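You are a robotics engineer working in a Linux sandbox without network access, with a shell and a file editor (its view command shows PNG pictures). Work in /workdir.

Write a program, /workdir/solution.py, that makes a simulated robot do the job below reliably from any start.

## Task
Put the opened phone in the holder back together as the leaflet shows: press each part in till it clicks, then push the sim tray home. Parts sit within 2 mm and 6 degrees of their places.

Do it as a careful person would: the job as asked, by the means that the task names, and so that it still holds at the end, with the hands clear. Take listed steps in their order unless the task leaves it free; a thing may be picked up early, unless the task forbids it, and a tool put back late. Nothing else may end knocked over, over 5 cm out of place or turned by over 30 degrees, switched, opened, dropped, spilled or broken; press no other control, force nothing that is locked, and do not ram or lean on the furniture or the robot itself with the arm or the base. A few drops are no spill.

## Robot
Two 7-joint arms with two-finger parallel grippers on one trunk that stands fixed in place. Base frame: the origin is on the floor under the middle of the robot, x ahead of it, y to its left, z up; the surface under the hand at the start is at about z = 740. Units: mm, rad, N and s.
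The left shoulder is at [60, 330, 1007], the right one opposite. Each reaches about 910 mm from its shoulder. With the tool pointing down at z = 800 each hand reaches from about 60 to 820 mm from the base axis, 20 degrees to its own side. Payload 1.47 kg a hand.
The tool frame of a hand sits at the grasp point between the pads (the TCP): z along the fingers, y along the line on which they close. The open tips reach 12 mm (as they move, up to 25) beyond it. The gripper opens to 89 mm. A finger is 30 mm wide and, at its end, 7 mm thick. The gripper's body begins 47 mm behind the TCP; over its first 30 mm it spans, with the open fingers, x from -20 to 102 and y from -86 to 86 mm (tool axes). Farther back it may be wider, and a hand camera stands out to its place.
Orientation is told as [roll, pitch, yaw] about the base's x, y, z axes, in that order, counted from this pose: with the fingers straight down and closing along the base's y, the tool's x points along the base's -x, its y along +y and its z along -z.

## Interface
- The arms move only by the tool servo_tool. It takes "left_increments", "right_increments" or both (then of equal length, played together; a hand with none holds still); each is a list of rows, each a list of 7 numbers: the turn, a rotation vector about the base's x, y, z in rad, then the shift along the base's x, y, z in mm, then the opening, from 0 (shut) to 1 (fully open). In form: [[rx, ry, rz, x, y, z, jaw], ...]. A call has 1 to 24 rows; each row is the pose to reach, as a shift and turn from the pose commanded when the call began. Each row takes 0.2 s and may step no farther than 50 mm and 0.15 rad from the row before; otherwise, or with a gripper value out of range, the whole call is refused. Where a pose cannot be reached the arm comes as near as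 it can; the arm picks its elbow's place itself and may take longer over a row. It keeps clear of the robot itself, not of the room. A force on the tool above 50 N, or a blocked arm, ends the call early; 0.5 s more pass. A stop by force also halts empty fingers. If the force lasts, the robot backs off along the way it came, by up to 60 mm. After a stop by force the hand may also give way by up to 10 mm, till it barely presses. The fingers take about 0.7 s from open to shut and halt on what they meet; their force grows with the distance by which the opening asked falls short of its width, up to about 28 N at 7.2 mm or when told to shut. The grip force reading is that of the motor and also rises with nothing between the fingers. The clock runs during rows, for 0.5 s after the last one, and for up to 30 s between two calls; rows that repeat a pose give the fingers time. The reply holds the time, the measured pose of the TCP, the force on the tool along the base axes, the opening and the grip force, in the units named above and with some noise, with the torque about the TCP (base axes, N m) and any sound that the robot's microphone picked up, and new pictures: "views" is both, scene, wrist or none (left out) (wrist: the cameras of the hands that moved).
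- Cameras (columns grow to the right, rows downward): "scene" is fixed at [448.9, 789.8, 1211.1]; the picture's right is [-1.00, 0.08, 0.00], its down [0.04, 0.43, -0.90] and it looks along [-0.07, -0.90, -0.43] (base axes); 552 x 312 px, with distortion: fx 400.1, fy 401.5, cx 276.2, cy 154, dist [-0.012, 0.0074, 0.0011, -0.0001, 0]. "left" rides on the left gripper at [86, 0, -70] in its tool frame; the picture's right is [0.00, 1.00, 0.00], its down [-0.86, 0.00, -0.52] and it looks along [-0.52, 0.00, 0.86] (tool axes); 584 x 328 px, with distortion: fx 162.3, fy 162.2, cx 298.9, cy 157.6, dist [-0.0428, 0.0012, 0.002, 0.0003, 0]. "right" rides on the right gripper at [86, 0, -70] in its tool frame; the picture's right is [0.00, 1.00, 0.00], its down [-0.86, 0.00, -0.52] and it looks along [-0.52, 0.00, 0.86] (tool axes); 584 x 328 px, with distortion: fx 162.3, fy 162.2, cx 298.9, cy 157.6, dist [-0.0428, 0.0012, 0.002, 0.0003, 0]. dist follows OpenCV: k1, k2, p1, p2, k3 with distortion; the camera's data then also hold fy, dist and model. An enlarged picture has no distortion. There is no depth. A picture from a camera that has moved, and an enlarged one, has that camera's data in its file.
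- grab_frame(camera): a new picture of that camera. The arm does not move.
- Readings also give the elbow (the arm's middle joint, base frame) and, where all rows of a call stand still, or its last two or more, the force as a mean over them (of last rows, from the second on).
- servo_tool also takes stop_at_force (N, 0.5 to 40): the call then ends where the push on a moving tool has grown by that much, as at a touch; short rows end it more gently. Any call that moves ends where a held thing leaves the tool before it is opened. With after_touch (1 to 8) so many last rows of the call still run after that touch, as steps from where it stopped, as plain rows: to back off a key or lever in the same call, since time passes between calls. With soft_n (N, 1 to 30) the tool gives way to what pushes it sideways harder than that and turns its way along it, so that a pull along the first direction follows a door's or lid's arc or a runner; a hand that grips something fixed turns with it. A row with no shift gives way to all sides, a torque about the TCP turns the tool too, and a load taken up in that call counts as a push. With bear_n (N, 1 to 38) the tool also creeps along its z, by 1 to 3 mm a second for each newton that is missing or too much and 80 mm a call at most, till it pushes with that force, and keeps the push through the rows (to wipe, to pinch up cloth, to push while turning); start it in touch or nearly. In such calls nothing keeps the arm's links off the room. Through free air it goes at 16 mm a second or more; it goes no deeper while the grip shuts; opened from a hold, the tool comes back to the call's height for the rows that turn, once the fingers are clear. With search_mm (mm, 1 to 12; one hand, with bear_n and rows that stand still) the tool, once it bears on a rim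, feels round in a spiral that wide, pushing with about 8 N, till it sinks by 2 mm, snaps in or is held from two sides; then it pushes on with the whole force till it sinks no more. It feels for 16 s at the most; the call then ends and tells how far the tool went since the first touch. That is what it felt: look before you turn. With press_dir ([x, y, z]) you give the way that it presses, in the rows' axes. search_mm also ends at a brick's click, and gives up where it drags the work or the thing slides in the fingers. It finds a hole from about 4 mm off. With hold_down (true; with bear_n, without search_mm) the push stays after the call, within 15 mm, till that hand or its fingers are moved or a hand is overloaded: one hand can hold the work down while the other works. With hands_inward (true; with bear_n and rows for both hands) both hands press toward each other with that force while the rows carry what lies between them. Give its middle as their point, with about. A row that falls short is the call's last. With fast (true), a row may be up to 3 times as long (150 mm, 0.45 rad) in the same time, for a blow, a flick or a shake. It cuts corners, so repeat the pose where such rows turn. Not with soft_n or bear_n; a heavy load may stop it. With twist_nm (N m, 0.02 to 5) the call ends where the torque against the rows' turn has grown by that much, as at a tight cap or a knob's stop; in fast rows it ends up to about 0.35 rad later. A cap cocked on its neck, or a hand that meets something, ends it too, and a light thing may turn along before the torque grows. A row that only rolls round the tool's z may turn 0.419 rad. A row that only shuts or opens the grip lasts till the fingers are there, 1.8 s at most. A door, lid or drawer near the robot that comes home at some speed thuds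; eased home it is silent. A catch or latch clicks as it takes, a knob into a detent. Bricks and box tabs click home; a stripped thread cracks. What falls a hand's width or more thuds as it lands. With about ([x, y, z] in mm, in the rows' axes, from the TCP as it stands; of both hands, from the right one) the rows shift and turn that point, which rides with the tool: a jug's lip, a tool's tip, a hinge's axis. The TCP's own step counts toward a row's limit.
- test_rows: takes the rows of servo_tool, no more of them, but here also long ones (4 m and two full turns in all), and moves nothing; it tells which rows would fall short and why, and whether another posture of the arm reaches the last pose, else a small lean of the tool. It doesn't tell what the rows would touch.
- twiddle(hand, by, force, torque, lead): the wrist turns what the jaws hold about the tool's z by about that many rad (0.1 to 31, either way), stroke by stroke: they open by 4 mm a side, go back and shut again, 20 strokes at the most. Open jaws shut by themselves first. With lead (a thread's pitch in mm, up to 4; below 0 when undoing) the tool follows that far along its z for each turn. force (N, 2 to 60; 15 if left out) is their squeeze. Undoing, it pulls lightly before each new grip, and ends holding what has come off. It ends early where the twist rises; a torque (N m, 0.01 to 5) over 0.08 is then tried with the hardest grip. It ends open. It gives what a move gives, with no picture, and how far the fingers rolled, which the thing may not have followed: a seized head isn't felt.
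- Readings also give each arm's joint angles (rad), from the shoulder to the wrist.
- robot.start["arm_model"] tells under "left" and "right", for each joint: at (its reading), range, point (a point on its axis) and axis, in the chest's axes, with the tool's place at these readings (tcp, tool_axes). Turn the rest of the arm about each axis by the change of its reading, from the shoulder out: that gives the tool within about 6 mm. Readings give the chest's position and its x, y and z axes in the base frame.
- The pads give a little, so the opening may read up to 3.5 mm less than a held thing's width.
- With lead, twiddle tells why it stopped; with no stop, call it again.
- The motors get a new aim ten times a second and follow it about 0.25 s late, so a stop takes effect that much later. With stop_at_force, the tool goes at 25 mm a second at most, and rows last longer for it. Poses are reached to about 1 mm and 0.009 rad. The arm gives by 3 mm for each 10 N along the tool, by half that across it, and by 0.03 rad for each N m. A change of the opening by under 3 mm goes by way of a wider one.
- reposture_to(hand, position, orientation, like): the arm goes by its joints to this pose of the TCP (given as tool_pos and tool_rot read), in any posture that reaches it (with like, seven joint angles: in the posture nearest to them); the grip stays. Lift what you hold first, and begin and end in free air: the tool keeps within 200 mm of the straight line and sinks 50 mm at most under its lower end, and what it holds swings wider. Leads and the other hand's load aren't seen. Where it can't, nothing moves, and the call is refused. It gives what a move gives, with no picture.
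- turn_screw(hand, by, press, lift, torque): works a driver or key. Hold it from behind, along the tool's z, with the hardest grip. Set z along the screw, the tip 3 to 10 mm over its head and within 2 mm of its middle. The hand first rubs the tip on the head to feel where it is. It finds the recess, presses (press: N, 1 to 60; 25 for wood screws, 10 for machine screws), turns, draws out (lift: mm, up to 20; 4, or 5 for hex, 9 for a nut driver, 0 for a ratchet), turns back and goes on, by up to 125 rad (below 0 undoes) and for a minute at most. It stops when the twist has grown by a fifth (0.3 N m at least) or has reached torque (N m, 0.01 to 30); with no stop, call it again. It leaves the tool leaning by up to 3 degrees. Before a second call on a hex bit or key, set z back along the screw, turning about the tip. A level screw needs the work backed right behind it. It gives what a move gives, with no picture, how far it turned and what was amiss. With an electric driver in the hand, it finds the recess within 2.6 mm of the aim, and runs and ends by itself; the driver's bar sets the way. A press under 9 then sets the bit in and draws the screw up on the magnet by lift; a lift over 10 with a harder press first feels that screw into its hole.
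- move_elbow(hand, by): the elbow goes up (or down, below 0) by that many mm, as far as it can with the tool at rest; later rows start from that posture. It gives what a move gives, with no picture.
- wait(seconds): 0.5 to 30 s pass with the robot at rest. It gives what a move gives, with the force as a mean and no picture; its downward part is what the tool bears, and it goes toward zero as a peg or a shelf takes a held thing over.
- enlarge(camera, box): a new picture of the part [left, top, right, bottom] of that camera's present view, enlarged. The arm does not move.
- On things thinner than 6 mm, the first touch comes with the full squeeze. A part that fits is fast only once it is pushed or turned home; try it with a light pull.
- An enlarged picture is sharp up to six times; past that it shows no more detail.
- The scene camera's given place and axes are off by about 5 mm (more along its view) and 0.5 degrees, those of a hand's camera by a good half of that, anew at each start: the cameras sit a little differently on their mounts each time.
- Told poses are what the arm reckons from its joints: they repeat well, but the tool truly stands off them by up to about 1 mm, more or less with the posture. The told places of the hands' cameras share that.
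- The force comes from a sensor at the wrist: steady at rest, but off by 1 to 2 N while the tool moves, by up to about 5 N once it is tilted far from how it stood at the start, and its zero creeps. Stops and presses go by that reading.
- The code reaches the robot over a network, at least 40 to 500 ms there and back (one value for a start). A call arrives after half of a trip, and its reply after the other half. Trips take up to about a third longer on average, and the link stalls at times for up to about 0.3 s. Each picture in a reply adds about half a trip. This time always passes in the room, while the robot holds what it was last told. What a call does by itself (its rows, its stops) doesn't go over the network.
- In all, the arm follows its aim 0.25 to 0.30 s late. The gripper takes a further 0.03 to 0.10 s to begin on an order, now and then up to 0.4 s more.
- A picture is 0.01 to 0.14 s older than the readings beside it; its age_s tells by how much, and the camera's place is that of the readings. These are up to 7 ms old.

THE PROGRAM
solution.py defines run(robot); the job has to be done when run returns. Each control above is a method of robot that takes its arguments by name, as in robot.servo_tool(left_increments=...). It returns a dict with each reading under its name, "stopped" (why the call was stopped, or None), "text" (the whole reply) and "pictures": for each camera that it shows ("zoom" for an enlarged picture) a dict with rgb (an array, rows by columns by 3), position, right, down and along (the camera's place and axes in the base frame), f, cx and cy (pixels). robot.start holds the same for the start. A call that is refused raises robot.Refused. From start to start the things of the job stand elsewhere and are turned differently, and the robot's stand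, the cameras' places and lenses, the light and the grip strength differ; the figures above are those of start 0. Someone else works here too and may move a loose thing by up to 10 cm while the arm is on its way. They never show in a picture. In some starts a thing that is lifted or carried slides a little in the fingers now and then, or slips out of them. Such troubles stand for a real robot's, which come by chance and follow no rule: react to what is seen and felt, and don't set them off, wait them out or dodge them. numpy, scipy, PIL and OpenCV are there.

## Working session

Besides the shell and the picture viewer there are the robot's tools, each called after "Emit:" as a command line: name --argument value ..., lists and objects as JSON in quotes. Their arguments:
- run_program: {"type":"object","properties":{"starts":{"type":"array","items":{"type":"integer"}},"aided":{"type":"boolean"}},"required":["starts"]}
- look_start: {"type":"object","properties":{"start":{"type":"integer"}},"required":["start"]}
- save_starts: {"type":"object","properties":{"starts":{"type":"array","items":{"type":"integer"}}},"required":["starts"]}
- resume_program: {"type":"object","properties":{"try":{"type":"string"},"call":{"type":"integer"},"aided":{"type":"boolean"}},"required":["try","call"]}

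Start 0 reads:
clock: 0.0
left_tool_pos: [460.6, 218.5, 1004.6]
left_tool_rot: [0.0, 0.0, 0.002]
left_wrist_force: [0.0, 0.0, 0.0]
left_moment: [0.0, 0.0, 0.0]
left_finger_gap: 88.8
left_grip_force: 0.0
left_joint angles: [1.375, -0.386, -0.967, 2.136, -0.333, 1.25, -2.588]
left_elbow: [85.9, 420.1, 1290.1]
right_tool_pos: [436.2, -155.8, 1037.7]
right_tool_rot: [-0.002, 0.0, 0.002]
right_wrist_force: [0.0, 0.0, 0.0]
right_moment: [0.0, 0.0, 0.0]
right_finger_gap: 88.8
right_grip_force: 0.0
right_joint angles: [1.449, -0.365, -0.871, 2.059, -0.286, 1.333, -2.461]
right_elbow: [90.9, -407.0, 1292.8]
chest position: [0.1, -0.0, 1006.9]
chest axes: [[1.0, 0.0004, 0.0], [-0.0004, 1.0, 0.0], [0.0, 0.0, 1.0]]
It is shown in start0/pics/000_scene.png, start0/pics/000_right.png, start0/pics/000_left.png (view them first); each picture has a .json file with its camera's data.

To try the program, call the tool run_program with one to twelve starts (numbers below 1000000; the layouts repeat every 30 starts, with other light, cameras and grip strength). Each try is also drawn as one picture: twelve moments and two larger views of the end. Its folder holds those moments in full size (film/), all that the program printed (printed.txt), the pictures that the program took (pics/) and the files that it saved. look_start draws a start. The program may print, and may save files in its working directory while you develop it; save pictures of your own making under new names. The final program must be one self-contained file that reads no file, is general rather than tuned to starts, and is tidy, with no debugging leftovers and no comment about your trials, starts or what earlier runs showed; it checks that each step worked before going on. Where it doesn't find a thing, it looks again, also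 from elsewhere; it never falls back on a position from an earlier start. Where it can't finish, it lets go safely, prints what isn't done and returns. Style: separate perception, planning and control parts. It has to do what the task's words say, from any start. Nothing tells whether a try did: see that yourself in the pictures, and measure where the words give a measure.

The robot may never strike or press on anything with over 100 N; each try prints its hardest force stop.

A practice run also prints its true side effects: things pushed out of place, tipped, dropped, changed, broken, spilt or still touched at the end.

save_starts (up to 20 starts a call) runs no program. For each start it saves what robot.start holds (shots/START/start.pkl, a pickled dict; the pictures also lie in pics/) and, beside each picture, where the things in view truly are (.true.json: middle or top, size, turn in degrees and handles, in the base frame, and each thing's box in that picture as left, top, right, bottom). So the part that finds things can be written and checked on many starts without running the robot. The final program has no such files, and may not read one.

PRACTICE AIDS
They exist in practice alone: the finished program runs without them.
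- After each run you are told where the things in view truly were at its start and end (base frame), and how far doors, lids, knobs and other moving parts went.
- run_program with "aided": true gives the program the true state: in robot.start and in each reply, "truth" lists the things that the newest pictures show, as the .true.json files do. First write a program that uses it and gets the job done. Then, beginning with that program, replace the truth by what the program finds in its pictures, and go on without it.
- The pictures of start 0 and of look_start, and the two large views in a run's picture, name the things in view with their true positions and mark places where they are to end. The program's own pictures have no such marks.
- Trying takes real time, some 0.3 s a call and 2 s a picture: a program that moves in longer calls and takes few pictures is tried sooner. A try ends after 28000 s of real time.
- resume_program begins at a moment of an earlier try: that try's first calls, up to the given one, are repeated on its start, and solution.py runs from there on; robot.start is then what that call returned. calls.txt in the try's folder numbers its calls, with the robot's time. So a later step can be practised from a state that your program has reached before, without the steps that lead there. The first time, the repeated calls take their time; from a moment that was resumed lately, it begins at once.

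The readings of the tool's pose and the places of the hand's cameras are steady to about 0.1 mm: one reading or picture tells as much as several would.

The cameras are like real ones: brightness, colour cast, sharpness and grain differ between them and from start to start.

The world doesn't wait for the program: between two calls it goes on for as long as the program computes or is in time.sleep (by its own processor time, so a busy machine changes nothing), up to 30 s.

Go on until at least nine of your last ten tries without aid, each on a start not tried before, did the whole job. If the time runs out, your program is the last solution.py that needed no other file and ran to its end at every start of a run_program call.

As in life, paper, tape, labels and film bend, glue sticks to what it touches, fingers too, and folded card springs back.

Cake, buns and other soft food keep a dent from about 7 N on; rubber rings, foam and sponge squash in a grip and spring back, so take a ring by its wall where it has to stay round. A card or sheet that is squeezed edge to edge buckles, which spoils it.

```bash
cd /workdir; ls -laR . | head -60; cat start0/pics/*.json; nproc; free -g
```

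```text
.:
total 16
drwxr-xr-x  4 agent agent 4096 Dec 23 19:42 .
drwxr-xr-x 22 root  root  4096 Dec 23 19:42 ..
drwxr-xr-x  2 agent agent 4096 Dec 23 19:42 pics
drwxr-xr-x  3 agent agent 4096 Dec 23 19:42 start0

./pics:
total 8
drwxr-xr-x 2 agent agent 4096 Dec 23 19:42 .
drwxr-xr-x 4 agent agent 4096 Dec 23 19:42 ..

./start0:
total 12
drwxr-xr-x 3 agent agent 4096 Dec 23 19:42 .
drwxr-xr-x 4 agent agent 4096 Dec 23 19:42 ..
drwxr-xr-x 2 agent agent 4096 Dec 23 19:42 pics

./start0/pics:
total 880
drwxr-xr-x 2 agent agent   4096 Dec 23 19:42 .
drwxr-xr-x 3 agent agent   4096 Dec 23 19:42 ..
-rw-r--r-- 1 agent agent    269 Jan  1  1970 000_left.json
-rw-r--r-- 1 agent agent 305804 Jan  1  1970 000_left.png
-rw-r--r-- 1 agent agent    271 Jan  1  1970 000_right.json
-rw-r--r-- 1 agent agent 289239 Jan  1  1970 000_right.png
-rw-r--r-- 1 agent agent    273 Jan  1  1970 000_scene.json
-rw-r--r-- 1 agent agent 280113 Jan  1  1970 000_scene.png
{"position": [374.3, 218.4, 1074.5], "right": [-0.0009, 1.0, -0.0003], "down": [0.8556, 0.001, 0.5177], "along": [0.5177, 0.0002, -0.8556], "f": 162.3, "cx": 298.9, "cy": 157.6, "fy": 162.2, "dist": [-0.0428, 0.0012, 0.002, 0.0003, 0], "model": "radial", "age_s": 0.02}{"position": [349.5, -156.7, 1108.2], "right": [-0.0009, 1.0, -0.0018], "down": [0.855, 0.0017, 0.5186], "along": [0.5186, -0.0011, -0.855], "f": 162.3, "cx": 298.9, "cy": 157.6, "fy": 162.2, "dist": [-0.0428, 0.0012, 0.002, 0.0003, 0], "model": "radial", "age_s": 0.017}{"position": [448.9, 789.8, 1211.1], "right": [-0.9967, 0.0808, 0.0], "down": [0.035, 0.4323, -0.9011], "along": [-0.0728, -0.8981, -0.4337], "f": 400.1, "cx": 276.2, "cy": 154.0, "fy": 401.5, "dist": [-0.012, 0.0074, 0.0011, -0.0001, 0], "model": "radial", "age_s": 0.065}2
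               total        used        free      shared  buff/cache   available
Mem:               3           0           3           0           0           3
Swap:              0           0           0
```

View /workdir/start0/pics/000_scene.png

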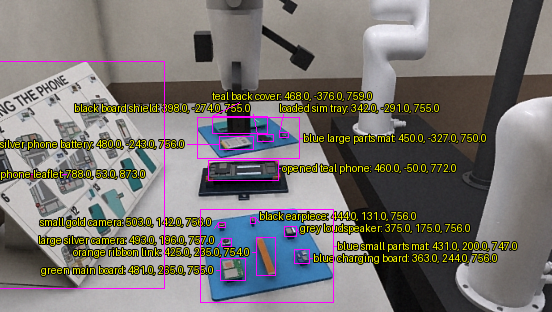

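View /workdir/start0/pics/000_right.png

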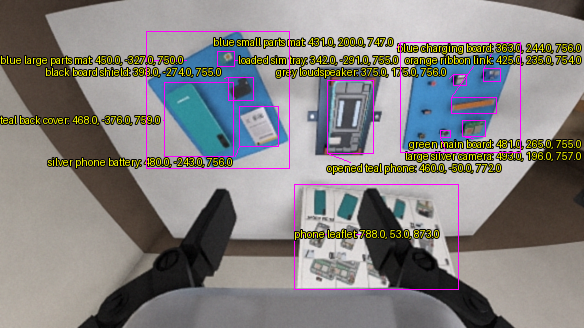

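View /workdir/start0/pics/000_left.png

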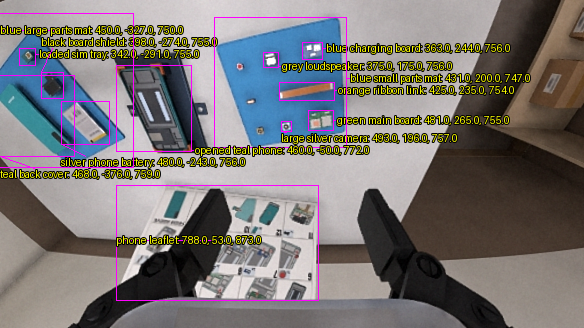

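Emit:
save_starts --starts '[0,1,2,3,4,5,6,7,8,9,10,11,12,13,14,15,16,17,18,19]'

```text
shots/0: start.pkl, pics/000_scene.true.json, pics/000_right.true.json, pics/000_left.true.json
shots/1: start.pkl, pics/000_scene.true.json, pics/000_right.true.json, pics/000_left.true.json
shots/2: start.pkl, pics/000_scene.true.json, pics/000_right.true.json, pics/000_left.true.json
shots/3: start.pkl, pics/000_scene.true.json, pics/000_right.true.json, pics/000_left.true.json
shots/4: start.pkl, pics/000_scene.true.json, pics/000_right.true.json, pics/000_left.true.json
shots/5: start.pkl, pics/000_scene.true.json, pics/000_right.true.json, pics/000_left.true.json
shots/6: start.pkl, pics/000_scene.true.json, pics/000_right.true.json, pics/000_left.true.json
shots/7: start.pkl, pics/000_scene.true.json, pics/000_right.true.json, pics/000_left.true.json
shots/8: start.pkl, pics/000_scene.true.json, pics/000_right.true.json, pics/000_left.true.json
shots/9: start.pkl, pics/000_scene.true.json, pics/000_right.true.json, pics/000_left.true.json
shots/10: start.pkl, pics/000_scene.true.json, pics/000_right.true.json, pics/000_left.true.json
shots/11: start.pkl, pics/000_scene.true.json, pics/000_right.true.json, pics/000_left.true.json
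shots/12: start.pkl, pics/000_scene.true.json, pics/000_right.true.json, pics/000_left.true.json
shots/13: start.pkl, pics/000_scene.true.json, pics/000_right.true.json, pics/000_left.true.json
shots/14: start.pkl, pics/000_scene.true.json, pics/000_right.true.json, pics/000_left.true.json
shots/15: start.pkl, pics/000_scene.true.json, pics/000_right.true.json, pics/000_left.true.json
shots/16: start.pkl, pics/000_scene.true.json, pics/000_right.true.json, pics/000_left.true.json
shots/17: start.pkl, pics/000_scene.true.json, pics/000_right.true.json, pics/000_left.true.json
shots/18: start.pkl, pics/000_scene.true.json, pics/000_right.true.json, pics/000_left.true.json
shots/19: start.pkl, pics/000_scene.true.json, pics/000_right.true.json, pics/000_left.true.json
```

```bash
cd /workdir; ls -R shots | head -40; ls pics | head; python3 -c "
import sys,numpy,scipy,cv2,PIL;print(sys.version,numpy.__version__,scipy.__version__,cv2.__version__,PIL.__version__)"; pip list 2>/dev/null | head -50
```

```text
shots:
0
1
10
11
12
13
14
15
16
17
18
19
2
3
4
5
6
7
8
9

shots/0:
pics
start.pkl

shots/0/pics:
000_left.json
000_left.png
000_left.true.json
000_right.json
000_right.png
000_right.true.json
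000_scene.json
000_scene.png
000_scene.true.json

shots/1:
pics
start.pkl
3.13.15 (main, Aug  5 2026, 12:25:43) [GCC 15.3.0] 2.3.5 1.16.1 4.12.0 12.3.0
```

Emit:
save_starts --starts '[20,21,22,23,24,25,26,27,28,29]'

```text
shots/20: start.pkl, pics/000_scene.true.json, pics/000_right.true.json, pics/000_left.true.json
shots/21: start.pkl, pics/000_scene.true.json, pics/000_right.true.json, pics/000_left.true.json
shots/22: start.pkl, pics/000_scene.true.json, pics/000_right.true.json, pics/000_left.true.json
shots/23: start.pkl, pics/000_scene.true.json, pics/000_right.true.json, pics/000_left.true.json
shots/24: start.pkl, pics/000_scene.true.json, pics/000_right.true.json, pics/000_left.true.json
shots/25: start.pkl, pics/000_scene.true.json, pics/000_right.true.json, pics/000_left.true.json
shots/26: start.pkl, pics/000_scene.true.json, pics/000_right.true.json, pics/000_left.true.json
shots/27: start.pkl, pics/000_scene.true.json, pics/000_right.true.json, pics/000_left.true.json
shots/28: start.pkl, pics/000_scene.true.json, pics/000_right.true.json, pics/000_left.true.json
shots/29: start.pkl, pics/000_scene.true.json, pics/000_right.true.json, pics/000_left.true.json
```

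```bash
cd /workdir; cat shots/0/pics/000_right.true.json; echo; python3 -c "
import pickle
d=pickle.load(open('shots/0/start.pkl','rb'))
for k,v in d.items():
    if k=='pictures':
        for c,p in v.items(): print(c,{a:(b.shape if a=='rgb' else b) for a,b in p.items()})
    else: print(k,repr(v))
"
```

```text
{"time_s": 0.0, "things": [{"name": "loaded sim tray", "centre": [342.0, -291.0, 755.0], "size": [27.0, 15.0, 1.0], "yaw": -69.0, "tilt": 0, "foot_top_z": [754.0, 755.0], "box": [217, 51, 234, 66]}, {"name": "green main board", "centre": [481.0, 265.0, 755.0], "size": [46.0, 33.0, 2.0], "yaw": -80.0, "tilt": 0, "foot_top_z": [754.0, 756.0], "box": [462, 120, 485, 136]}, {"name": "large silver camera", "centre": [493.0, 196.0, 757.0], "size": [15.0, 15.0, 5.0], "yaw": -80.0, "tilt": 0, "foot_top_z": [754.0, 759.0], "box": [440, 130, 450, 137]}, {"name": "small gold camera", "centre": [503.0, 142.0, 756.0], "size": [12.0, 12.0, 5.0], "yaw": -80.0, "tilt": 0, "foot_top_z": [754.0, 759.0]}, {"name": "black earpiece", "centre": [444.0, 131.0, 756.0], "size": [16.0, 7.0, 4.0], "yaw": -80.0, "tilt": 0, "foot_top_z": [754.0, 758.0]}, {"name": "blue charging board", "centre": [363.0, 244.0, 756.0], "size": [30.0, 18.0, 4.0], "yaw": -80.0, "tilt": 0, "foot_top_z": [754.0, 758.0], "box": [483, 68, 500, 81]}, {"name": "grey loudspeaker", "centre": [375.0, 175.0, 756.0], "size": [20.0, 18.0, 5.0], "yaw": -80.0, "tilt": 0, "foot_top_z": [754.0, 759.0], "box": [453, 74, 466, 85]}, {"name": "silver phone battery", "centre": [480.0, -243.0, 756.0], "size": [58.0, 78.0, 4.0], "yaw": -69.0, "tilt": 0, "foot_top_z": [754.0, 758.0], "box": [239, 106, 278, 146]}, {"name": "orange ribbon link", "centre": [425.0, 235.0, 754.0], "size": [12.0, 98.0, 2.0], "yaw": 10.0, "tilt": 0, "foot_top_z":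 [753.0, 754.0], "box": [451, 97, 496, 113]}, {"name": "black board shield", "centre": [398.0, -274.0, 755.0], "size": [44.0, 32.0, 1.0], "yaw": -69.0, "tilt": 0, "foot_top_z": [754.0, 755.0], "box": [228, 77, 253, 100]}, {"name": "teal back cover", "centre": [468.0, -376.0, 759.0], "size": [75.0, 158.0, 4.0], "yaw": -69.0, "tilt": 0, "foot_top_z": [757.0, 761.0], "box": [164, 82, 233, 156]}, {"name": "blue small parts mat", "centre": [431.0, 200.0, 747.0], "size": [210.0, 200.0, 14.0], "yaw": -80.0, "tilt": 0, "foot_top_z": [740.0, 754.0], "box": [400, 42, 520, 152]}, {"name": "opened teal phone", "centre": [460.0, -50.0, 772.0], "size": [75.0, 158.0, 7.0], "yaw": -90.0, "tilt": 0, "foot_top_z": [768.0, 775.0], "box": [327, 80, 373, 153]}, {"name": "blue large parts mat", "centre": [450.0, -327.0, 750.0], "size": [230.0, 240.0, 20.0], "yaw": -69.0, "tilt": 0, "foot_top_z": [740.0, 760.0], "box": [146, 31, 289, 168]}, {"name": "phone leaflet", "centre": [788.0, 53.0, 873.0], "size": [420.0, 193.0, 265.0], "yaw": -99.0, "tilt": 0, "foot_top_z": [740.0, 1005.0], "box": [294, 184, 458, 289]}]}
stopped None
text 'clock: 0.0\nleft_tool_pos: [460.6, 218.5, 1004.6]\nleft_tool_rot: [0.0, 0.0, 0.002]\nleft_wrist_force: [0.0, 0.0, 0.0]\nleft_moment: [0.0, 0.0, 0.0]\nleft_finger_gap: 88.8\nleft_grip_force: 0.0\nleft_joint angles: [1.375, -0.386, -0.967, 2.136, -0.333, 1.25, -2.588]\nleft_elbow: [85.9, 420.1, 1290.1]\nright_tool_pos: [436.2, -155.8, 1037.7]\nright_tool_rot: [-0.002, 0.0, 0.002]\nright_wrist_force: [0.0, 0.0, 0.0]\nright_moment: [0.0, 0.0, 0.0]\nright_finger_gap: 88.8\nright_grip_force: 0.0\nright_joint angles: [1.449, -0.365, -0.871, 2.059, -0.286, 1.333, -2.461]\nright_elbow: [90.9, -407.0, 1292.8]\nchest position: [0.1, -0.0, 1006.9]\nchest axes: [[1.0, 0.0004, 0.0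], [-0.0004, 1.0, 0.0], [0.0, 0.0, 1.0]]'
clock 0.0
left_tool_pos [460.6, 218.5, 1004.6]
left_tool_rot [0.0, 0.0, 0.002]
left_wrist_force [0.0, 0.0, 0.0]
left_moment [0.0, 0.0, 0.0]
left_finger_gap 88.8
left_grip_force 0.0
left_joint angles [1.375, -0.386, -0.967, 2.136, -0.333, 1.25, -2.588]
left_elbow [85.9, 420.1, 1290.1]
right_tool_pos [436.2, -155.8, 1037.7]
right_tool_rot [-0.002, 0.0, 0.002]
right_wrist_force [0.0, 0.0, 0.0]
right_moment [0.0, 0.0, 0.0]
right_finger_gap 88.8
right_grip_force 0.0
right_joint angles [1.449, -0.365, -0.871, 2.059, -0.286, 1.333, -2.461]
right_elbow [90.9, -407.0, 1292.8]
chest position [0.1, -0.0, 1006.9]
chest axes [[1.0, 0.0004, 0.0], [-0.0004, 1.0, 0.0], [0.0, 0.0, 1.0]]
scene {'position': array([ 448.9,  789.8, 1211.1]), 'right': array([-0.9967,  0.0808,  0.    ]), 'down': array([ 0.035 ,  0.4323, -0.9011]), 'along': array([-0.0728, -0.8981, -0.4337]), 'f': 400.1, 'cx': 276.2, 'cy': 154.0, 'fy': 401.5, 'dist': array([-0.012 ,  0.0074,  0.0011, -0.0001,  0.    ]), 'model': 'radial', 'age_s': 0.065, 'rgb': (312, 552, 3)}
right {'position': array([ 349.5, -156.7, 1108.2]), 'right': array([-9.0e-04,  1.0e+00, -1.8e-03]), 'down': array([0.855 , 0.0017, 0.5186]), 'along': array([ 0.5186, -0.0011, -0.855 ]), 'f': 162.3, 'cx': 298.9, 'cy': 157.6, 'fy': 162.2, 'dist': array([-0.0428,  0.0012,  0.002 ,  0.0003,  0.    ]), 'model': 'radial', 'age_s': 0.017, 'rgb': (328, 584, 3)}
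left {'position': array([ 374.3,  218.4, 1074.5]), 'right': array([-9.e-04,  1.e+00, -3.e-04]), 'down': array([0.8556, 0.001 , 0.5177]), 'along': array([ 5.177e-01,  2.000e-04, -8.556e-01]), 'f': 162.3, 'cx': 298.9, 'cy': 157.6, 'fy': 162.2, 'dist': array([-0.0428,  0.0012,  0.002 ,  0.0003,  0.    ]), 'model': 'radial', 'age_s': 0.02, 'rgb': (328, 584, 3)}
arm_model {'left': {'at': [1.37462, -0.38589, -0.96656, 2.13558, -0.33266, 1.25035, -2.5885], 'range': [[-3.05433, 3.05433], [-2.02458, 2.05949], [-3.05433, 3.05433], [-0.05236, 3.15905], [-3.05433, 3.05433], [-1.65806, 3.10669], [-3.05433, 3.05433]], 'point': [[60.0, 330.0, 0.0], [60.0, 330.0, 0.0], [38.5, 438.2, 271.4], [86.3, 419.5, 282.7], [395.8, 258.3, 244.2], [395.8, 258.3, 244.2], [460.5, 218.4, 147.2]], 'axis': [[0.0, 0.0, -1.0], [0.9808, 0.195, 0.0], [0.0734, -0.3692, -0.9264], [0.4086, 0.8585, -0.3098], [-0.8077, 0.4982, 0.3153], [0.5249, 0.8511, 0.0], [0.0003, -0.0002, 1.0]], 'slides': [False, False, False, False, False, False, False], 'tcp': [460.5, 218.5, -2.6], 'tool_axes': [[-1.0, -0.0005, 0.0003], [-0.0005, 1.0, 0.0002], [-0.0003, 0.0002, -1.0]]}, 'right': {'at': [1.44932, -0.36547, -0.87057, 2.05984, -0.28658, 1.33326, -2.46057], 'range': [[-3.05433, 3.05433], [-2.02458, 2.05949], [-3.05433, 3.05433], [-0.05236, 3.15905], [-3.05433, 3.05433], [-1.65806, 3.10669], [-3.05433, 3.05433]], 'point': [[60.0, -330.0, 0.0], [60.0, -330.0, 0.0], [47.3, -433.9, 273.7], [91.0, -407.4, 285.7], [376.8, -203.6, 277.4], [376.8, -203.6, 277.4], [435.9, -155.9, 180.4]], 'axis': [[0.0, 0.0, 1.0], [-0.9926, 0.1211, 0.0], [-0.0433, -0.3547, 0.934], [-0.5531, 0.787, 0.2733], [0.7548, 0.6122, -0.2355], [-0.6302, 0.7764, -0.0015], [0.0008, -0.0013, -1.0]], 'slides': [False, False, False, False, False, False, False], 'tcp':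 [436.1, -156.1, 30.6], 'tool_axes': [[-1.0, -0.0008, -0.0008], [-0.0008, 1.0, -0.0013], [0.0008, -0.0013, -1.0]]}}
```

```bash
cd /workdir; cat > tl.py <<'E'
import json,sys
for s in range(30):
    T={}
    for c in ('scene','left','right'):
        for t in json.load(open(f'shots/{s}/pics/000_{c}.true.json'))['things']: T[t['name']]=t
    print('---',s)
    for n,t in sorted(T.items(), key=lambda a:a[0].split()[-1]): print('  ',n,[int(x) for x in t['centre']],[int(x) for x in t['size']],t['yaw'],t['foot_top_z'], {k:v for k,v in t.items() if k not in('name','centre','size','yaw','foot_top_z','box','tilt')} or '')
E
python3 tl.py | head -130
python3 - <<'E'
from PIL import Image
import pickle,numpy as np
for k in range(2):
  ims=[]
  for s in range(k*15,k*15+15):
    d=pickle.load(open(f'/workdir/shots/{s}/start.pkl','rb'))
    ims.append(d['pictures']['scene']['rgb'])
  Image.fromarray(np.vstack([np.hstack(ims[i*3:i*3+3]) for i in range(5)])).save(f'/workdir/pics/m{k}.png')
E
```

```text
--- 0
   silver phone battery [480, -243, 756] [58, 78, 4] -69.0 [754.0, 758.0] 
   green main board [481, 265, 755] [46, 33, 2] -80.0 [754.0, 756.0] 
   blue charging board [363, 244, 756] [30, 18, 4] -80.0 [754.0, 758.0] 
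   large silver camera [493, 196, 757] [15, 15, 5] -80.0 [754.0, 759.0] 
   small gold camera [503, 142, 756] [12, 12, 5] -80.0 [754.0, 759.0] 
   teal back cover [468, -376, 759] [75, 158, 4] -69.0 [757.0, 761.0] 
   black earpiece [444, 131, 756] [16, 7, 4] -80.0 [754.0, 758.0] 
   phone leaflet [788, 53, 873] [420, 193, 265] -99.0 [740.0, 1005.0] 
   orange ribbon link [425, 235, 754] [12, 98, 2] 10.0 [753.0, 754.0] 
   grey loudspeaker [375, 175, 756] [20, 18, 5] -80.0 [754.0, 759.0] 
   blue small parts mat [431, 200, 747] [210, 200, 14] -80.0 [740.0, 754.0] 
   blue large parts mat [450, -327, 750] [230, 240, 20] -69.0 [740.0, 760.0] 
   opened teal phone [460, -50, 772] [75, 158, 7] -90.0 [768.0, 775.0] 
   black board shield [398, -274, 755] [44, 32, 1] -69.0 [754.0, 755.0] 
   loaded sim tray [342, -291, 755] [27, 15, 1] -69.0 [754.0, 755.0] 
--- 1
   silver phone battery [605, -242, 756] [58, 78, 4] -70.0 [754.0, 758.0] 
   green main board [587, 188, 755] [46, 33, 2] -86.0 [754.0, 756.0] 
   blue charging board [468, 180, 756] [30, 18, 4] -86.0 [754.0, 758.0] 
   large silver camera [592, 118, 757] [15, 15, 5] -86.0 [754.0, 759.0] 
   small gold camera [595, 63, 756] [12, 12, 5] -86.0 [754.0, 759.0] 
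   teal back cover [591, -375, 759] [75, 158, 4] -70.0 [757.0, 761.0] 
   black earpiece [536, 59, 756] [16, 7, 4] -86.0 [754.0, 758.0] 
   orange ribbon link [529, 164, 754] [12, 98, 2] 4.0 [753.0, 754.0] 
   grey loudspeaker [472, 110, 756] [20, 18, 5] -86.0 [754.0, 759.0] 
   blue large parts mat [574, -326, 750] [230, 240, 20] -70.0 [740.0, 760.0] 
   blue small parts mat [531, 129, 747] [210, 200, 14] -86.0 [740.0, 754.0] 
   opened teal phone [610, -100, 772] [75, 158, 7] -90.0 [768.0, 775.0] 
   black board shield [522, -272, 755] [44, 32, 1] -70.0 [754.0, 755.0] 
   loaded sim tray [466, -288, 755] [27, 15, 1] -70.0 [754.0, 755.0] 
--- 2
   silver phone battery [590, -209, 756] [58, 78, 4] -82.0 [754.0, 758.0] 
   green main board [601, 228, 755] [46, 33, 2] -85.0 [754.0, 756.0] 
   blue charging board [481, 218, 756] [30, 18, 4] -85.0 [754.0, 758.0] 
   large silver camera [607, 158, 757] [15, 15, 5] -85.0 [754.0, 759.0] 
   small gold camera [611, 103, 756] [12, 12, 5] -85.0 [754.0, 759.0] 
   teal back cover [549, -335, 759] [75, 158, 4] -82.0 [757.0, 761.0] 
   black earpiece [551, 98, 756] [16, 7, 4] -85.0 [754.0, 758.0] 
   orange ribbon link [543, 203, 754] [12, 98, 2] 5.0 [753.0, 754.0] 
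   grey loudspeaker [487, 148, 756] [20, 18, 5] -85.0 [754.0, 759.0] 
   blue small parts mat [546, 168, 747] [210, 200, 14] -85.0 [740.0, 754.0] 
   blue large parts mat [542, -284, 750] [230, 240, 20] -82.0 [740.0, 760.0] 
   opened teal phone [610, -50, 772] [75, 158, 7] -90.0 [768.0, 775.0] 
   black board shield [503, -220, 755] [44, 32, 1] -82.0 [754.0, 755.0] 
   loaded sim tray [445, -224, 755] [27, 15, 1] -82.0 [754.0, 755.0] 
--- 3
   silver phone battery [506, -204, 756] [58, 78, 4] -77.0 [754.0, 758.0] 
   green main board [629, 203, 755] [46, 33, 2] -106.0 [754.0, 756.0] 
   blue charging board [514, 237, 756] [30, 18, 4] -106.0 [754.0, 758.0] 
   large silver camera [610, 136, 757] [15, 15, 5] -106.0 [754.0, 759.0] 
   small gold camera [594, 83, 756] [12, 12, 5] -106.0 [754.0, 759.0] 
   teal back cover [477, -334, 759] [75, 158, 4] -77.0 [757.0, 761.0] 
   black earpiece [536, 100, 756] [16, 7, 4] -106.0 [754.0, 758.0] 
   orange ribbon link [566, 201, 754] [12, 98, 2] -16.0 [753.0, 754.0] 
   grey loudspeaker [494, 170, 756] [20, 18, 5] -106.0 [754.0, 759.0] 
   blue small parts mat [556, 167, 747] [210, 200, 14] -106.0 [740.0, 754.0] 
   blue large parts mat [465, -283, 750] [230, 240, 20] -77.0 [740.0, 760.0] 
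   round vibration motor [479, 117, 756] [10, 10, 4] -106.0 [754.0, 758.0] 
   opened teal phone [510, -50, 772] [75, 158, 7] -90.0 [768.0, 775.0] 
   black board shield [421, -224, 755] [44, 32, 1] -77.0 [754.0, 755.0] 
   loaded sim tray [363, -233, 755] [27, 15, 1] -77.0 [754.0, 755.0] 
--- 4
   silver phone battery [674, -234, 756] [58, 78, 4] -89.0 [754.0, 758.0] 
   green main board [684, 164, 755] [46, 33, 2] -89.0 [754.0, 756.0] 
   blue charging board [564, 163, 756] [30, 18, 4] -89.0 [754.0, 758.0] 
   large silver camera [684, 94, 757] [15, 15, 5] -89.0 [754.0, 759.0] 
   small gold camera [685, 39, 756] [12, 12, 5] -89.0 [754.0, 759.0] 
   teal back cover [618, -355, 759] [75, 158, 4] -89.0 [757.0, 761.0] 
   orange ribbon link [624, 144, 754] [12, 98, 2] 1.0 [753.0, 754.0] 
   grey loudspeaker [564, 93, 756] [20, 18, 5] -89.0 [754.0, 759.0] 
   blue small parts mat [624, 109, 747] [210, 200, 14] -89.0 [740.0, 754.0] 
   blue large parts mat [617, -303, 750] [230, 240, 20] -89.0 [740.0, 760.0] 
   opened teal phone [560, -100, 772] [75, 158, 7] -90.0 [768.0, 775.0] 
   black board shield [586, -235, 755] [44, 32, 1] -89.0 [754.0, 755.0] 
   loaded sim tray [528, -232, 755] [27, 15, 1] -89.0 [754.0, 755.0] 
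--- 5
   silver phone battery [634, -246, 756] [58, 78, 4] -111.0 [754.0, 758.0] 
   green main board [683, 204, 755] [46, 33, 2] -120.0 [754.0, 756.0] 
   blue charging board [579, 263, 756] [30, 18, 4] -120.0 [754.0, 758.0] 
   large silver camera [649, 143, 757] [15, 15, 5] -120.0 [754.0, 759.0] 
   small gold camera [621, 95, 756] [12, 12, 5] -120.0 [754.0, 759.0] 
   teal back cover [538, -338, 759] [75, 158, 4] -111.0 [757.0, 761.0] 
   black earpiece [569, 125, 756] [16, 7, 4] -120.0 [754.0, 758.0] 
   phone leaflet [859, -65, 873] [420, 193, 265] -90.0 [740.0, 1005.0] 
   orange ribbon link [621, 216, 754] [12, 98, 2] -30.0 [753.0, 754.0] 
   grey loudspeaker [545, 203, 756] [20, 18, 5] -120.0 [754.0, 759.0] 
   blue large parts mat [556, -289, 750] [230, 240, 20] -111.0 [740.0, 760.0] 
   blue small parts mat [604, 186, 747] [210, 200, 14] -120.0 [740.0, 754.0] 
   round vibration motor [517, 155, 756] [10, 10, 4] -120.0 [754.0, 758.0] 
   opened teal phone [510, -50, 772] [75, 158, 7] -90.0 [768.0, 775.0] 
   black board shield [552, -215, 755] [44, 32, 1] -111.0 [754.0, 755.0] 
   loaded sim tray [499, -191, 755] [27, 15, 1] -111.0 [754.0, 755.0] 
--- 6
   silver phone battery [543, -223, 756] [58, 78, 4] -58.0 [754.0, 758.0] 
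   green main board [640, 216, 755] [46, 33, 2] -86.0 [754.0, 756.0] 
   blue charging board [520, 207, 756] [30, 18, 4] -86.0 [754.0, 758.0] 
   large silver camera [645, 146, 757] [15, 15, 5] -86.0 [754.0, 759.0] 
   small gold camera [650, 92, 756] [12, 12, 5] -86.0 [754.0, 759.0] 
   teal back cover [557, -356, 759] [75, 158, 4] -58.0 [757.0, 761.0] 
   black earpiece [590, 87, 756] [16, 7, 4] -86.0 [754.0, 758.0] 
   orange ribbon link [582, 192, 754] [12, 98, 2] 4.0 [753.0, 754.0] 
   grey loudspeaker [526, 137, 756] [20, 18, 5] -86.0 [754.0, 759.0] 
   blue large parts mat [530, -312, 750] [230, 240, 20] -58.0 [740.0, 760.0] 
   blue small parts mat [584, 157, 747] [210, 200, 14] -86.0 [740.0, 754.0] 
   opened teal phone [510, -50, 772] [75, 158, 7] -90.0 [768.0, 775.0] 
   black board shield [468, -270, 755] [44, 32, 1] -58.0 [754.0, 755.0] 
   loaded sim tray [417, -297, 755] [27, 15, 1] -58.0 [754.0, 755.0] 
--- 7
   silver phone battery [645, -289, 756] [58, 78, 4] -94.0 [754.0, 758.0] 
   green main board [638, 153, 755] [46, 33, 2] -93.0 [754.0, 756.0] 
   blue charging board [519, 159, 756] [30, 18, 4] -93.0 [754.0, 758.0] 
   large silver camera [635, 83, 757] [15, 15, 5] -93.0 [754.0, 759.0] 
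   teal back cover [579, -405, 759] [75, 158, 4] -94.0 [757.0, 761.0] 
   orange ribbon link [577, 136, 754] [12, 98, 2] -3.0 [753.0, 754.0] 
   grey loudspeaker [515, 89, 756] [20, 18, 5] -93.0 [754.0, 759.0] 
   blue small parts mat [576, 101, 747] [210, 200, 14] -93.0 [740.0, 754.0] 
   opened teal phone [610, -100, 772] [75, 158, 7] -90.0 [768.0, 775.0] 
   black board shield [557, -283, 755] [44, 32, 1] -94.0 [754.0, 755.0] 
   loaded sim tray [500, -275, 755] [27, 15, 1] -94.0 [754.0, 755.0] 
--- 8
   silver phone battery [681, -259, 756] [58, 78, 4] -99.0 [754.0, 758.0] 
   green main board [634, 193, 755] [46, 33, 2] -116.0 [754.0, 756.0] 
   blue charging board [526, 245, 756] [30, 18, 4] -116.0 [754.0, 758.0] 
   large silver camera [604, 130, 757] [15, 15, 5] -116.0 [754.0, 759.0] 
   small gold camera [580, 80, 756] [12, 12, 5] -116.0 [754.0, 759.0] 
   teal back cover [604, -368, 759] [75, 158, 4] -99.0 [757.0, 761.0] 
   black earpiece [526, 106, 756] [16, 7, 4] -116.0 [754.0, 758.0] 
   orange ribbon link [571, 201, 754] [12, 98, 2] -26.0 [753.0, 754.0] 
   grey loudspeaker [496, 182, 756] [20, 18, 5] -116.0 [754.0, 759.0] Traceback (most recent call last):
  File "/workdir/tl.py", line 7, in <module>
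    for n,t in sorted(T.items(), key=lambda a:a[0].split()[-1]): print('  ',n,[int(x) for x in t['centre']],[int(x) for x in t['size']],t['yaw'],t['foot_top_z'], {k:v for k,v in t.items() if k not in('name','centre','size','yaw','foot_top_z','box','tilt')} or '')
                                                                 ~~~~~^^^^^^^^^^^^^^^^^^^^^^^^^^^^^^^^^^^^^^^^^^^^^^^^^^^^^^^^^^^^^^^^^^^^^^^^^^^^^^^^^^^^^^^^^^^^^^^^^^^^^^^^^^^^^^^^^^^^^^^^^^^^^^^^^^^^^^^^^^^^^^^^^^^^^^^^^^^^^^^^^^^^^^^^^^^^^^^^^^^^^^^^^^^^^^^^^
BrokenPipeError: [Errno 32] Broken pipe
```

View /workdir/pics/m0.png

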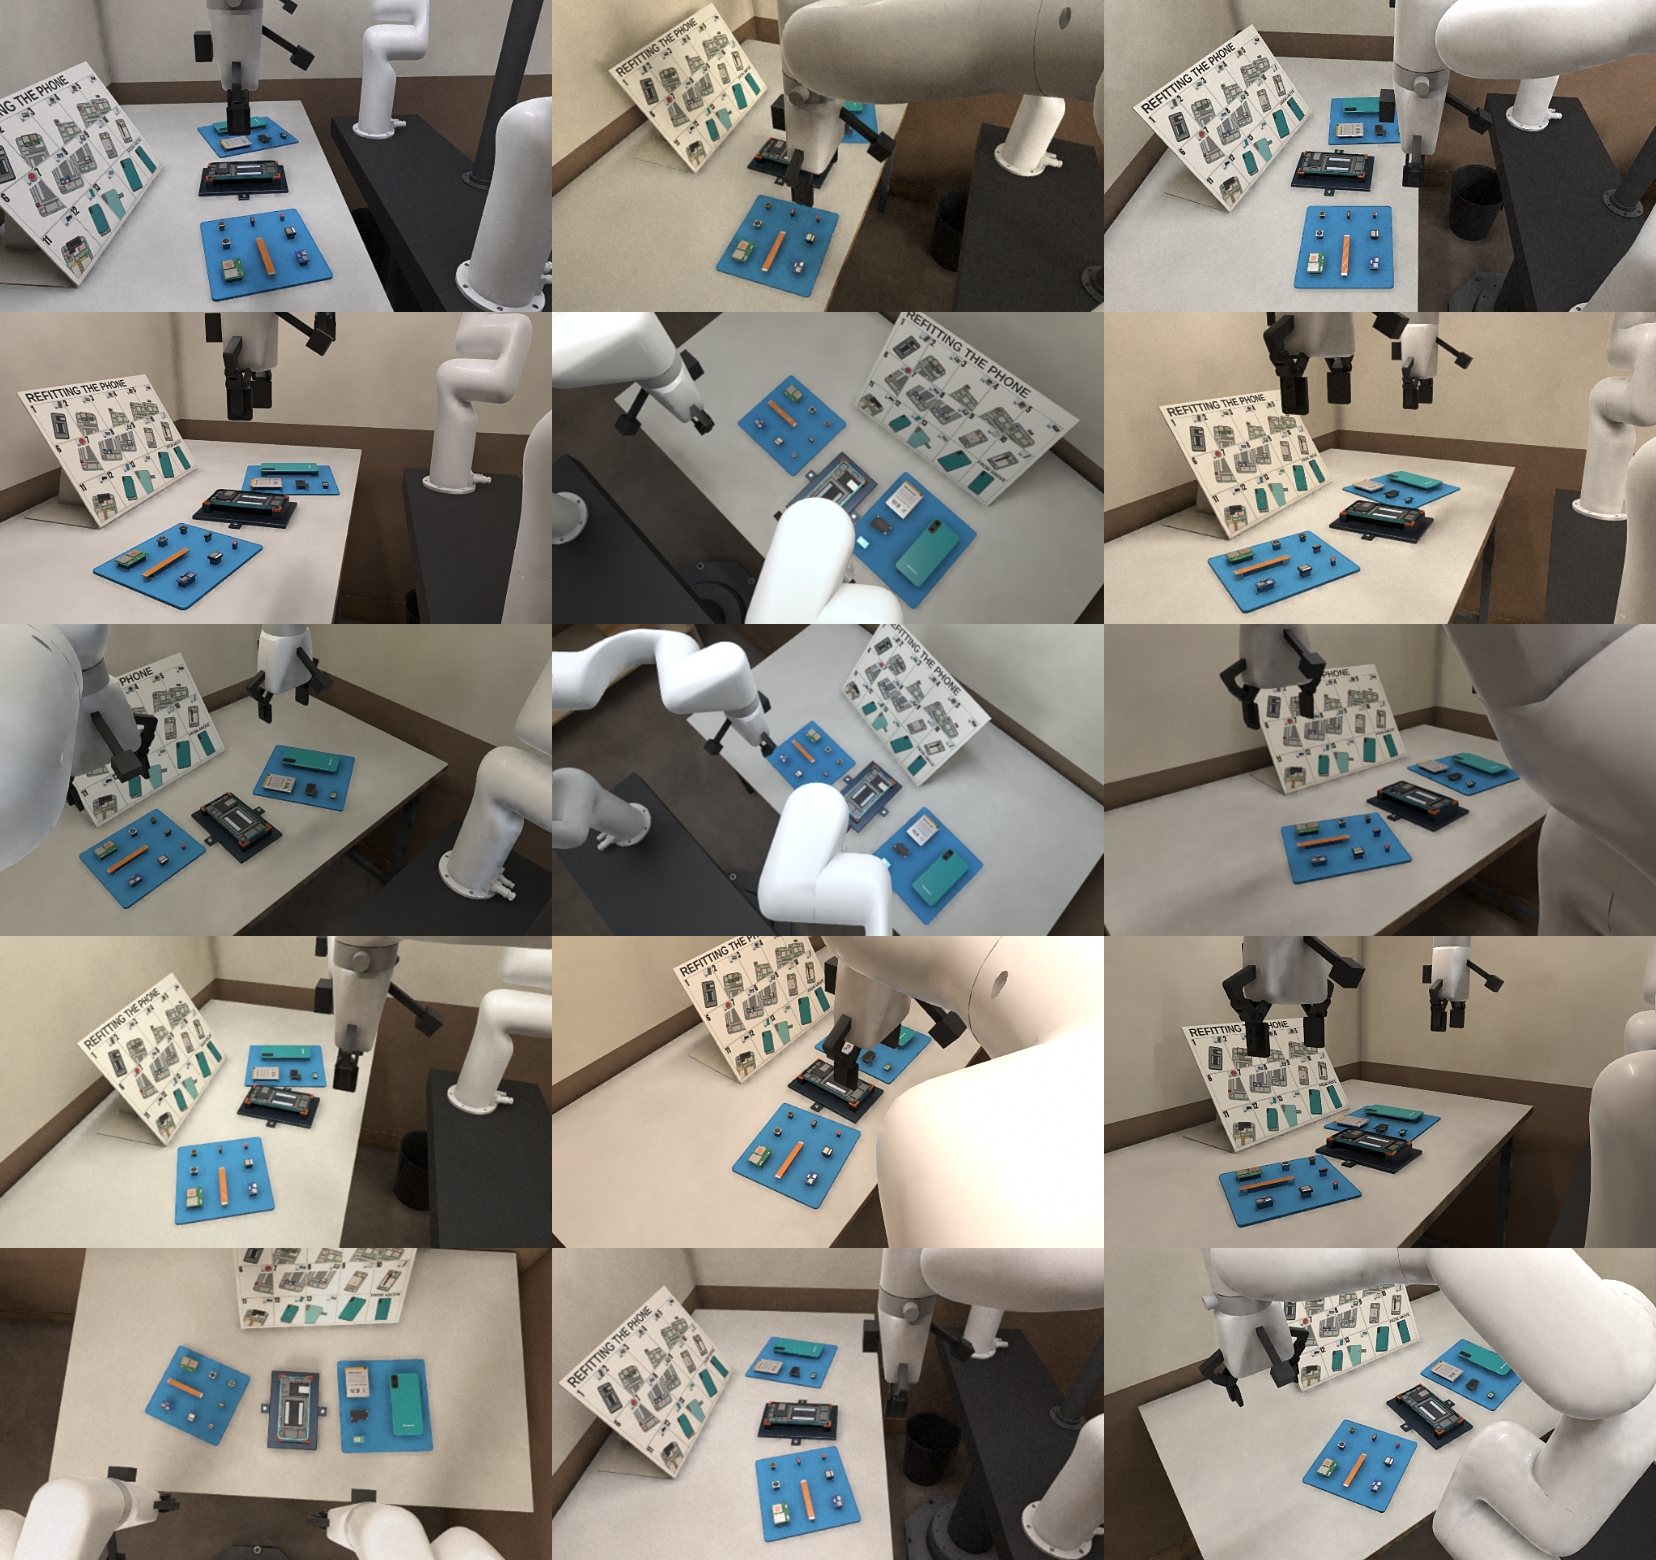

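```bash
cd /workdir; cat > tl2.py <<'E'
import json,sys,pickle,numpy as np
for s in range(30):
    T={}
    for c in ('scene','left','right'):
        for t in json.load(open(f'shots/{s}/pics/000_{c}.true.json'))['things']: T[t['name']]=t
    d=pickle.load(open(f'shots/{s}/start.pkl','rb'))
    f=lambda n: (tuple(int(x) for x in T[n]['centre']),int(T[n]['yaw'])) if n in T else None
    print(s,'ph',f('opened teal phone'),'sm',f('blue small parts mat'),'lm',f('blue large parts mat'),'lf',f('phone leaflet'),'L',np.round(d['left_tool_pos']),'R',np.round(d['right_tool_pos']),d['left_tool_rot'][2],d['right_tool_rot'][2],d['chest position'], d['pictures']['left']['f'],d['pictures']['right']['f'],d['pictures']['left']['rgb'].shape, [n for n in T if n not in ('opened teal phone',) and ('phone' in n and 'leaf' not in n and 'batt' not in n)])
E
python3 tl2.py; python3 tl.py | awk '/^   /{print $1,$2,$3}' | sort | uniq -c
cat > solution.py <<'E'
import numpy as np
def run(robot):
    r=robot.start
    print(r['text'])
    r=robot.enlarge(camera='scene', box=[0,50,170,300])
    print(r['text'], {k:v for k,v in r['pictures']['zoom'].items() if k!='rgb'}, r['pictures']['zoom']['rgb'].shape)
    # right hand over the leaflet
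    r=robot.servo_tool(right_increments=[[0,-0.14*i,0,8*i,20*i,0,1] for i in range(1,5)],left_increments=[[0,0,0,0,20*i,0,1] for i in range(1,5)],views='both')
    print(r['text'])
    for box in ([292,60,584,224],[200,0,584,216],[300,100,400,156]):
        r=robot.enlarge(camera='right', box=box)
        print(r['text'], {k:v for k,v in r['pictures']['zoom'].items() if k!='rgb'}, r['pictures']['zoom']['rgb'].shape)
E
```

```text
0 ph ((460, -50, 772), -90) sm ((431, 200, 747), -80) lm ((450, -327, 750), -69) lf ((788, 53, 873), -99) L [ 461.  218. 1005.] R [ 436. -156. 1038.] 0.002 0.002 [0.1, -0.0, 1006.9] 162.3 162.3 (328, 584, 3) []
1 ph ((610, -100, 772), -90) sm ((531, 129, 747), -86) lm ((574, -326, 750), -70) lf None L [ 426.  180. 1022.] R [ 480. -233. 1004.] 0.0 0.0 [0.3, 0.0, 1007.0] 162.3 162.3 (328, 584, 3) []
2 ph ((610, -50, 772), -90) sm ((546, 168, 747), -85) lm ((542, -284, 750), -82) lf None L [ 419.  197. 1030.] R [ 427. -178. 1051.] 0.002 0.0 [0.1, -0.1, 1007.0] 162.3 162.3 (328, 584, 3) []
3 ph ((510, -50, 772), -90) sm ((556, 167, 747), -106) lm ((465, -283, 750), -77) lf None L [ 418.  200. 1013.] R [ 364. -146. 1106.] 0.002 0.0 [-0.0, 0.0, 1007.1] 162.3 162.3 (328, 584, 3) []
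4 ph ((560, -100, 772), -90) sm ((624, 109, 747), -89) lm ((617, -303, 750), -89) lf None L [ 437.  153. 1046.] R [ 412. -211. 1085.] 0.0 0.0 [0.1, 0.0, 1007.2] 162.3 162.3 (328, 584, 3) []
5 ph ((510, -50, 772), -90) sm ((604, 186, 747), -120) lm ((556, -289, 750), -111) lf ((859, -65, 873), -90) L [ 439.  304. 1056.] R [ 451. -105. 1010.] 0.002 0.0 [-0.1, -0.1, 1006.8] 162.3 162.3 (328, 584, 3) []
6 ph ((510, -50, 772), -90) sm ((584, 157, 747), -86) lm ((530, -312, 750), -58) lf None L [ 408.  219. 1095.] R [ 440. -142. 1061.] 0.0 0.002 [-0.2, -0.1, 1007.2] 162.3 162.3 (328, 584, 3) []
7 ph ((610, -100, 772), -90) sm ((576, 101, 747), -93) lm None lf None L [ 442.  136. 1016.] R [ 349. -180. 1108.] -0.002 -0.002 [0.0, -0.0, 1007.0] 162.3 162.3 (328, 584, 3) []
8 ph ((560, -50, 772), -90) sm ((556, 170, 747), -116) lm ((613, -317, 750), -99) lf None L [ 577.  263. 1000.] R [ 443. -134. 1018.] 0.002 0.002 [0.1, 0.1, 1007.0] 162.3 162.3 (328, 584, 3) []
9 ph ((560, -150, 772), -90) sm ((613, 113, 747), -63) lm ((600, -352, 750), -74) lf None L [ 372.  123. 1086.] R [ 431. -167. 1067.] 0.0 0.002 [-0.1, 0.0, 1007.0] 162.3 162.3 (328, 584, 3) []
10 ph ((560, -50, 772), -90) sm ((516, 144, 747), -80) lm ((581, -259, 750), -91) lf ((857, -135, 873), -89) L [ 347.  181. 1108.] R [ 450. -104. 1001.] 0.0 -0.002 [0.1, 0.2, 1007.0] 162.3 162.3 (328, 584, 3) []
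11 ph ((560, -50, 772), -90) sm ((600, 159, 747), -119) lm ((640, -247, 750), -86) lf None L [ 463.  280. 1025.] R [ 434. -160. 1020.] 0.0 0.004 [-0.1, 0.1, 1007.0] 162.3 162.3 (328, 584, 3) []
12 ph ((660, -100, 772), -90) sm ((686, 148, 747), -112) lm ((686, -330, 750), -85) lf None L [ 429.  174. 1029.] R [ 416. -202. 1018.] 0.002 0.0 [0.1, 0.1, 1007.0] 162.3 162.3 (328, 584, 3) []
13 ph ((610, 50, 772), -90) sm ((575, 260, 747), -73) lm None lf None L [ 416.  270. 1041.] R [ 385.  -70. 1085.] 0.0 0.0 [-0.0, 0.2, 1007.1] 162.3 162.3 (328, 584, 3) []
14 ph ((510, 50, 772), -90) sm ((486, 273, 747), -60) lm ((563, -181, 750), -77) lf None L [ 495.  447. 1058.] R [ 385.  -72. 1079.] 0.0 0.0 [0.1, -0.1, 1007.0] 162.3 162.3 (328, 584, 3) []
15 ph ((510, -100, 772), -90) sm ((515, 172, 747), -79) lm None lf None L [ 468.  258. 1003.] R [ 359. -155. 1104.] 0.002 0.003 [0.0, -0.1, 1007.0] 162.3 162.3 (328, 584, 3) []
16 ph ((560, -50, 772), -90) sm ((522, 192, 747), -55) lm ((585, -265, 750), -77) lf None L [ 421.  193. 1033.] R [ 383.  -83. 1066.] 0.0 -0.002 [-0.1, 0.1, 1007.0] 162.3 162.3 (328, 584, 3) []
17 ph ((510, -50, 772), -90) sm ((560, 174, 747), -117) lm ((525, -298, 750), -78) lf None L [ 411.  213. 1076.] R [ 433. -165. 1048.] 0.001 0.0 [0.0, 0.0, 1006.9] 162.3 162.3 (328, 584, 3) []
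18 ph ((560, -150, 772), -90) sm ((626, 54, 747), -104) lm ((589, -376, 750), -82) lf ((873, -129, 873), -88) L [ 436.  155. 1054.] R [ 500. -242. 1003.] 0.004 0.003 [0.1, -0.2, 1006.9] 162.3 162.3 (328, 584, 3) []
19 ph ((660, 0, 772), -90) sm ((603, 190, 747), -70) lm None lf None L [ 402.  230. 1060.] R [ 377. -106. 1087.] 0.0 0.002 [-0.1, 0.1, 1007.1] 162.3 162.3 (328, 584, 3) []
20 ph ((460, -50, 772), -90) sm ((374, 193, 747), -89) lm ((459, -300, 750), -115) lf ((743, -132, 873), -89) L [ 457.  277. 1027.] R [ 458.  -66. 1008.] 0.002 0.0 [0.2, -0.1, 1007.2] 162.3 162.3 (328, 584, 3) []
21 ph ((610, 50, 772), -90) sm ((627, 277, 747), -112) lm ((646, -222, 750), -72) lf None L [ 422.  327. 1019.] R [ 455.  -87. 1001.] 0.0 0.002 [0.1, -0.0, 1007.0] 162.3 162.3 (328, 584, 3) []
22 ph ((560, -150, 772), -90) sm ((565, 61, 747), -118) lm ((591, -399, 750), -99) lf None L [ 442.  136. 1010.] R [ 420. -194. 1087.] 0.0 0.0 [-0.0, -0.1, 1007.1] 162.3 162.3 (328, 584, 3) []
23 ph ((610, -150, 772), -90) sm ((541, 89, 747), -80) lm ((596, -404, 750), -71) lf None L [ 377.  103. 1080.] R [ 394. -243. 1061.] 0.0 0.0 [-0.0, -0.2, 1007.0] 162.3 162.3 (328, 584, 3) []
24 ph ((560, 50, 772), -90) sm ((547, 313, 747), -84) lm ((539, -150, 750), -99) lf ((810, 19, 873), -87) L [ 374.  381. 1079.] R [ 530.   -9. 1038.] 0.0 -0.002 [0.2, -0.1, 1007.0] 162.3 162.3 (328, 584, 3) []
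25 ph ((460, -50, 772), -90) sm ((389, 184, 747), -99) lm ((435, -297, 750), -107) lf None L [ 432.  315. 1015.] R [ 383.  -80. 1102.] 0.0 0.0 [0.1, -0.2, 1006.9] 162.3 162.3 (328, 584, 3) []
26 ph ((560, -100, 772), -90) sm ((608, 108, 747), -103) lm ((535, -357, 750), -111) lf None L [ 368.  135. 1086.] R [ 366. -139. 1091.] 0.003 0.0 [0.2, 0.0, 1007.1] 162.3 162.3 (328, 584, 3) []
27 ph ((660, 50, 772), -90) sm ((682, 290, 747), -109) lm ((646, -189, 750), -113) lf None L [ 475.  307. 1009.] R [ 458.  -62. 1003.] 0.002 0.002 [0.0, -0.1, 1007.3] 162.3 162.3 (328, 584, 3) []
28 ph ((460, -150, 772), -90) sm ((482, 82, 747), -86) lm ((426, -415, 750), -115) lf ((731, -160, 873), -89) L [ 426.  182. 1057.] R [ 423. -187. 1079.] 0.001 0.0 [-0.0, 0.1, 1007.2] 162.3 162.3 (328, 584, 3) []
29 ph ((610, -50, 772), -90) sm ((561, 191, 747), -63) lm ((604, -300, 750), -81) lf None L [ 408.  219. 1099.] R [ 444. -132. 1011.] 0.0 0.0 [-0.2, 0.2, 1007.0] 162.3 162.3 (328, 584, 3) []
     30 black board shield
      1 black earpiece [375,
      1 black earpiece [378,
      1 black earpiece [444,
      1 black earpiece [487,
      1 black earpiece [526,
      2 black earpiece [528,
      1 black earpiece [532,
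      2 black earpiece [536,
      1 black earpiece [551,
      1 black earpiece [555,
      1 black earpiece [566,
      1 black earpiece [569,
      1 black earpiece [590,
      1 black earpiece [593,
      1 black earpiece [595,
      1 black earpiece [601,
      1 black earpiece [610,
     30 blue charging board
     26 blue large parts
     30 blue small parts
     30 green main board
      1 grey loudspeaker [315,
      1 grey loudspeaker [327,
      1 grey loudspeaker [375,
      1 grey loudspeaker [423,
      1 grey loudspeaker [441,
      2 grey loudspeaker [459,
      1 grey loudspeaker [472,
      1 grey loudspeaker [481,
      1 grey loudspeaker [485,
      1 grey loudspeaker [487,
      1 grey loudspeaker [489,
      1 grey loudspeaker [494,
      1 grey loudspeaker [496,
      1 grey loudspeaker [500,
      1 grey loudspeaker [505,
      1 grey loudspeaker [514,
      1 grey loudspeaker [515,
      1 grey loudspeaker [522,
      1 grey loudspeaker [526,
      1 grey loudspeaker [540,
      1 grey loudspeaker [545,
      1 grey loudspeaker [546,
      1 grey loudspeaker [551,
      2 grey loudspeaker [564,
      1 grey loudspeaker [566,
      1 grey loudspeaker [567,
      1 grey loudspeaker [620,
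      1 grey loudspeaker [625,
     28 large silver camera
     30 loaded sim tray
     30 opened teal phone
     30 orange ribbon link
      1 phone leaflet [731,
      1 phone leaflet [743,
      1 phone leaflet [788,
      1 phone leaflet [810,
      1 phone leaflet [857,
      1 phone leaflet [859,
      1 phone leaflet [873,
      8 round vibration motor
     30 silver phone battery
     25 small gold camera
     30 teal back cover
```

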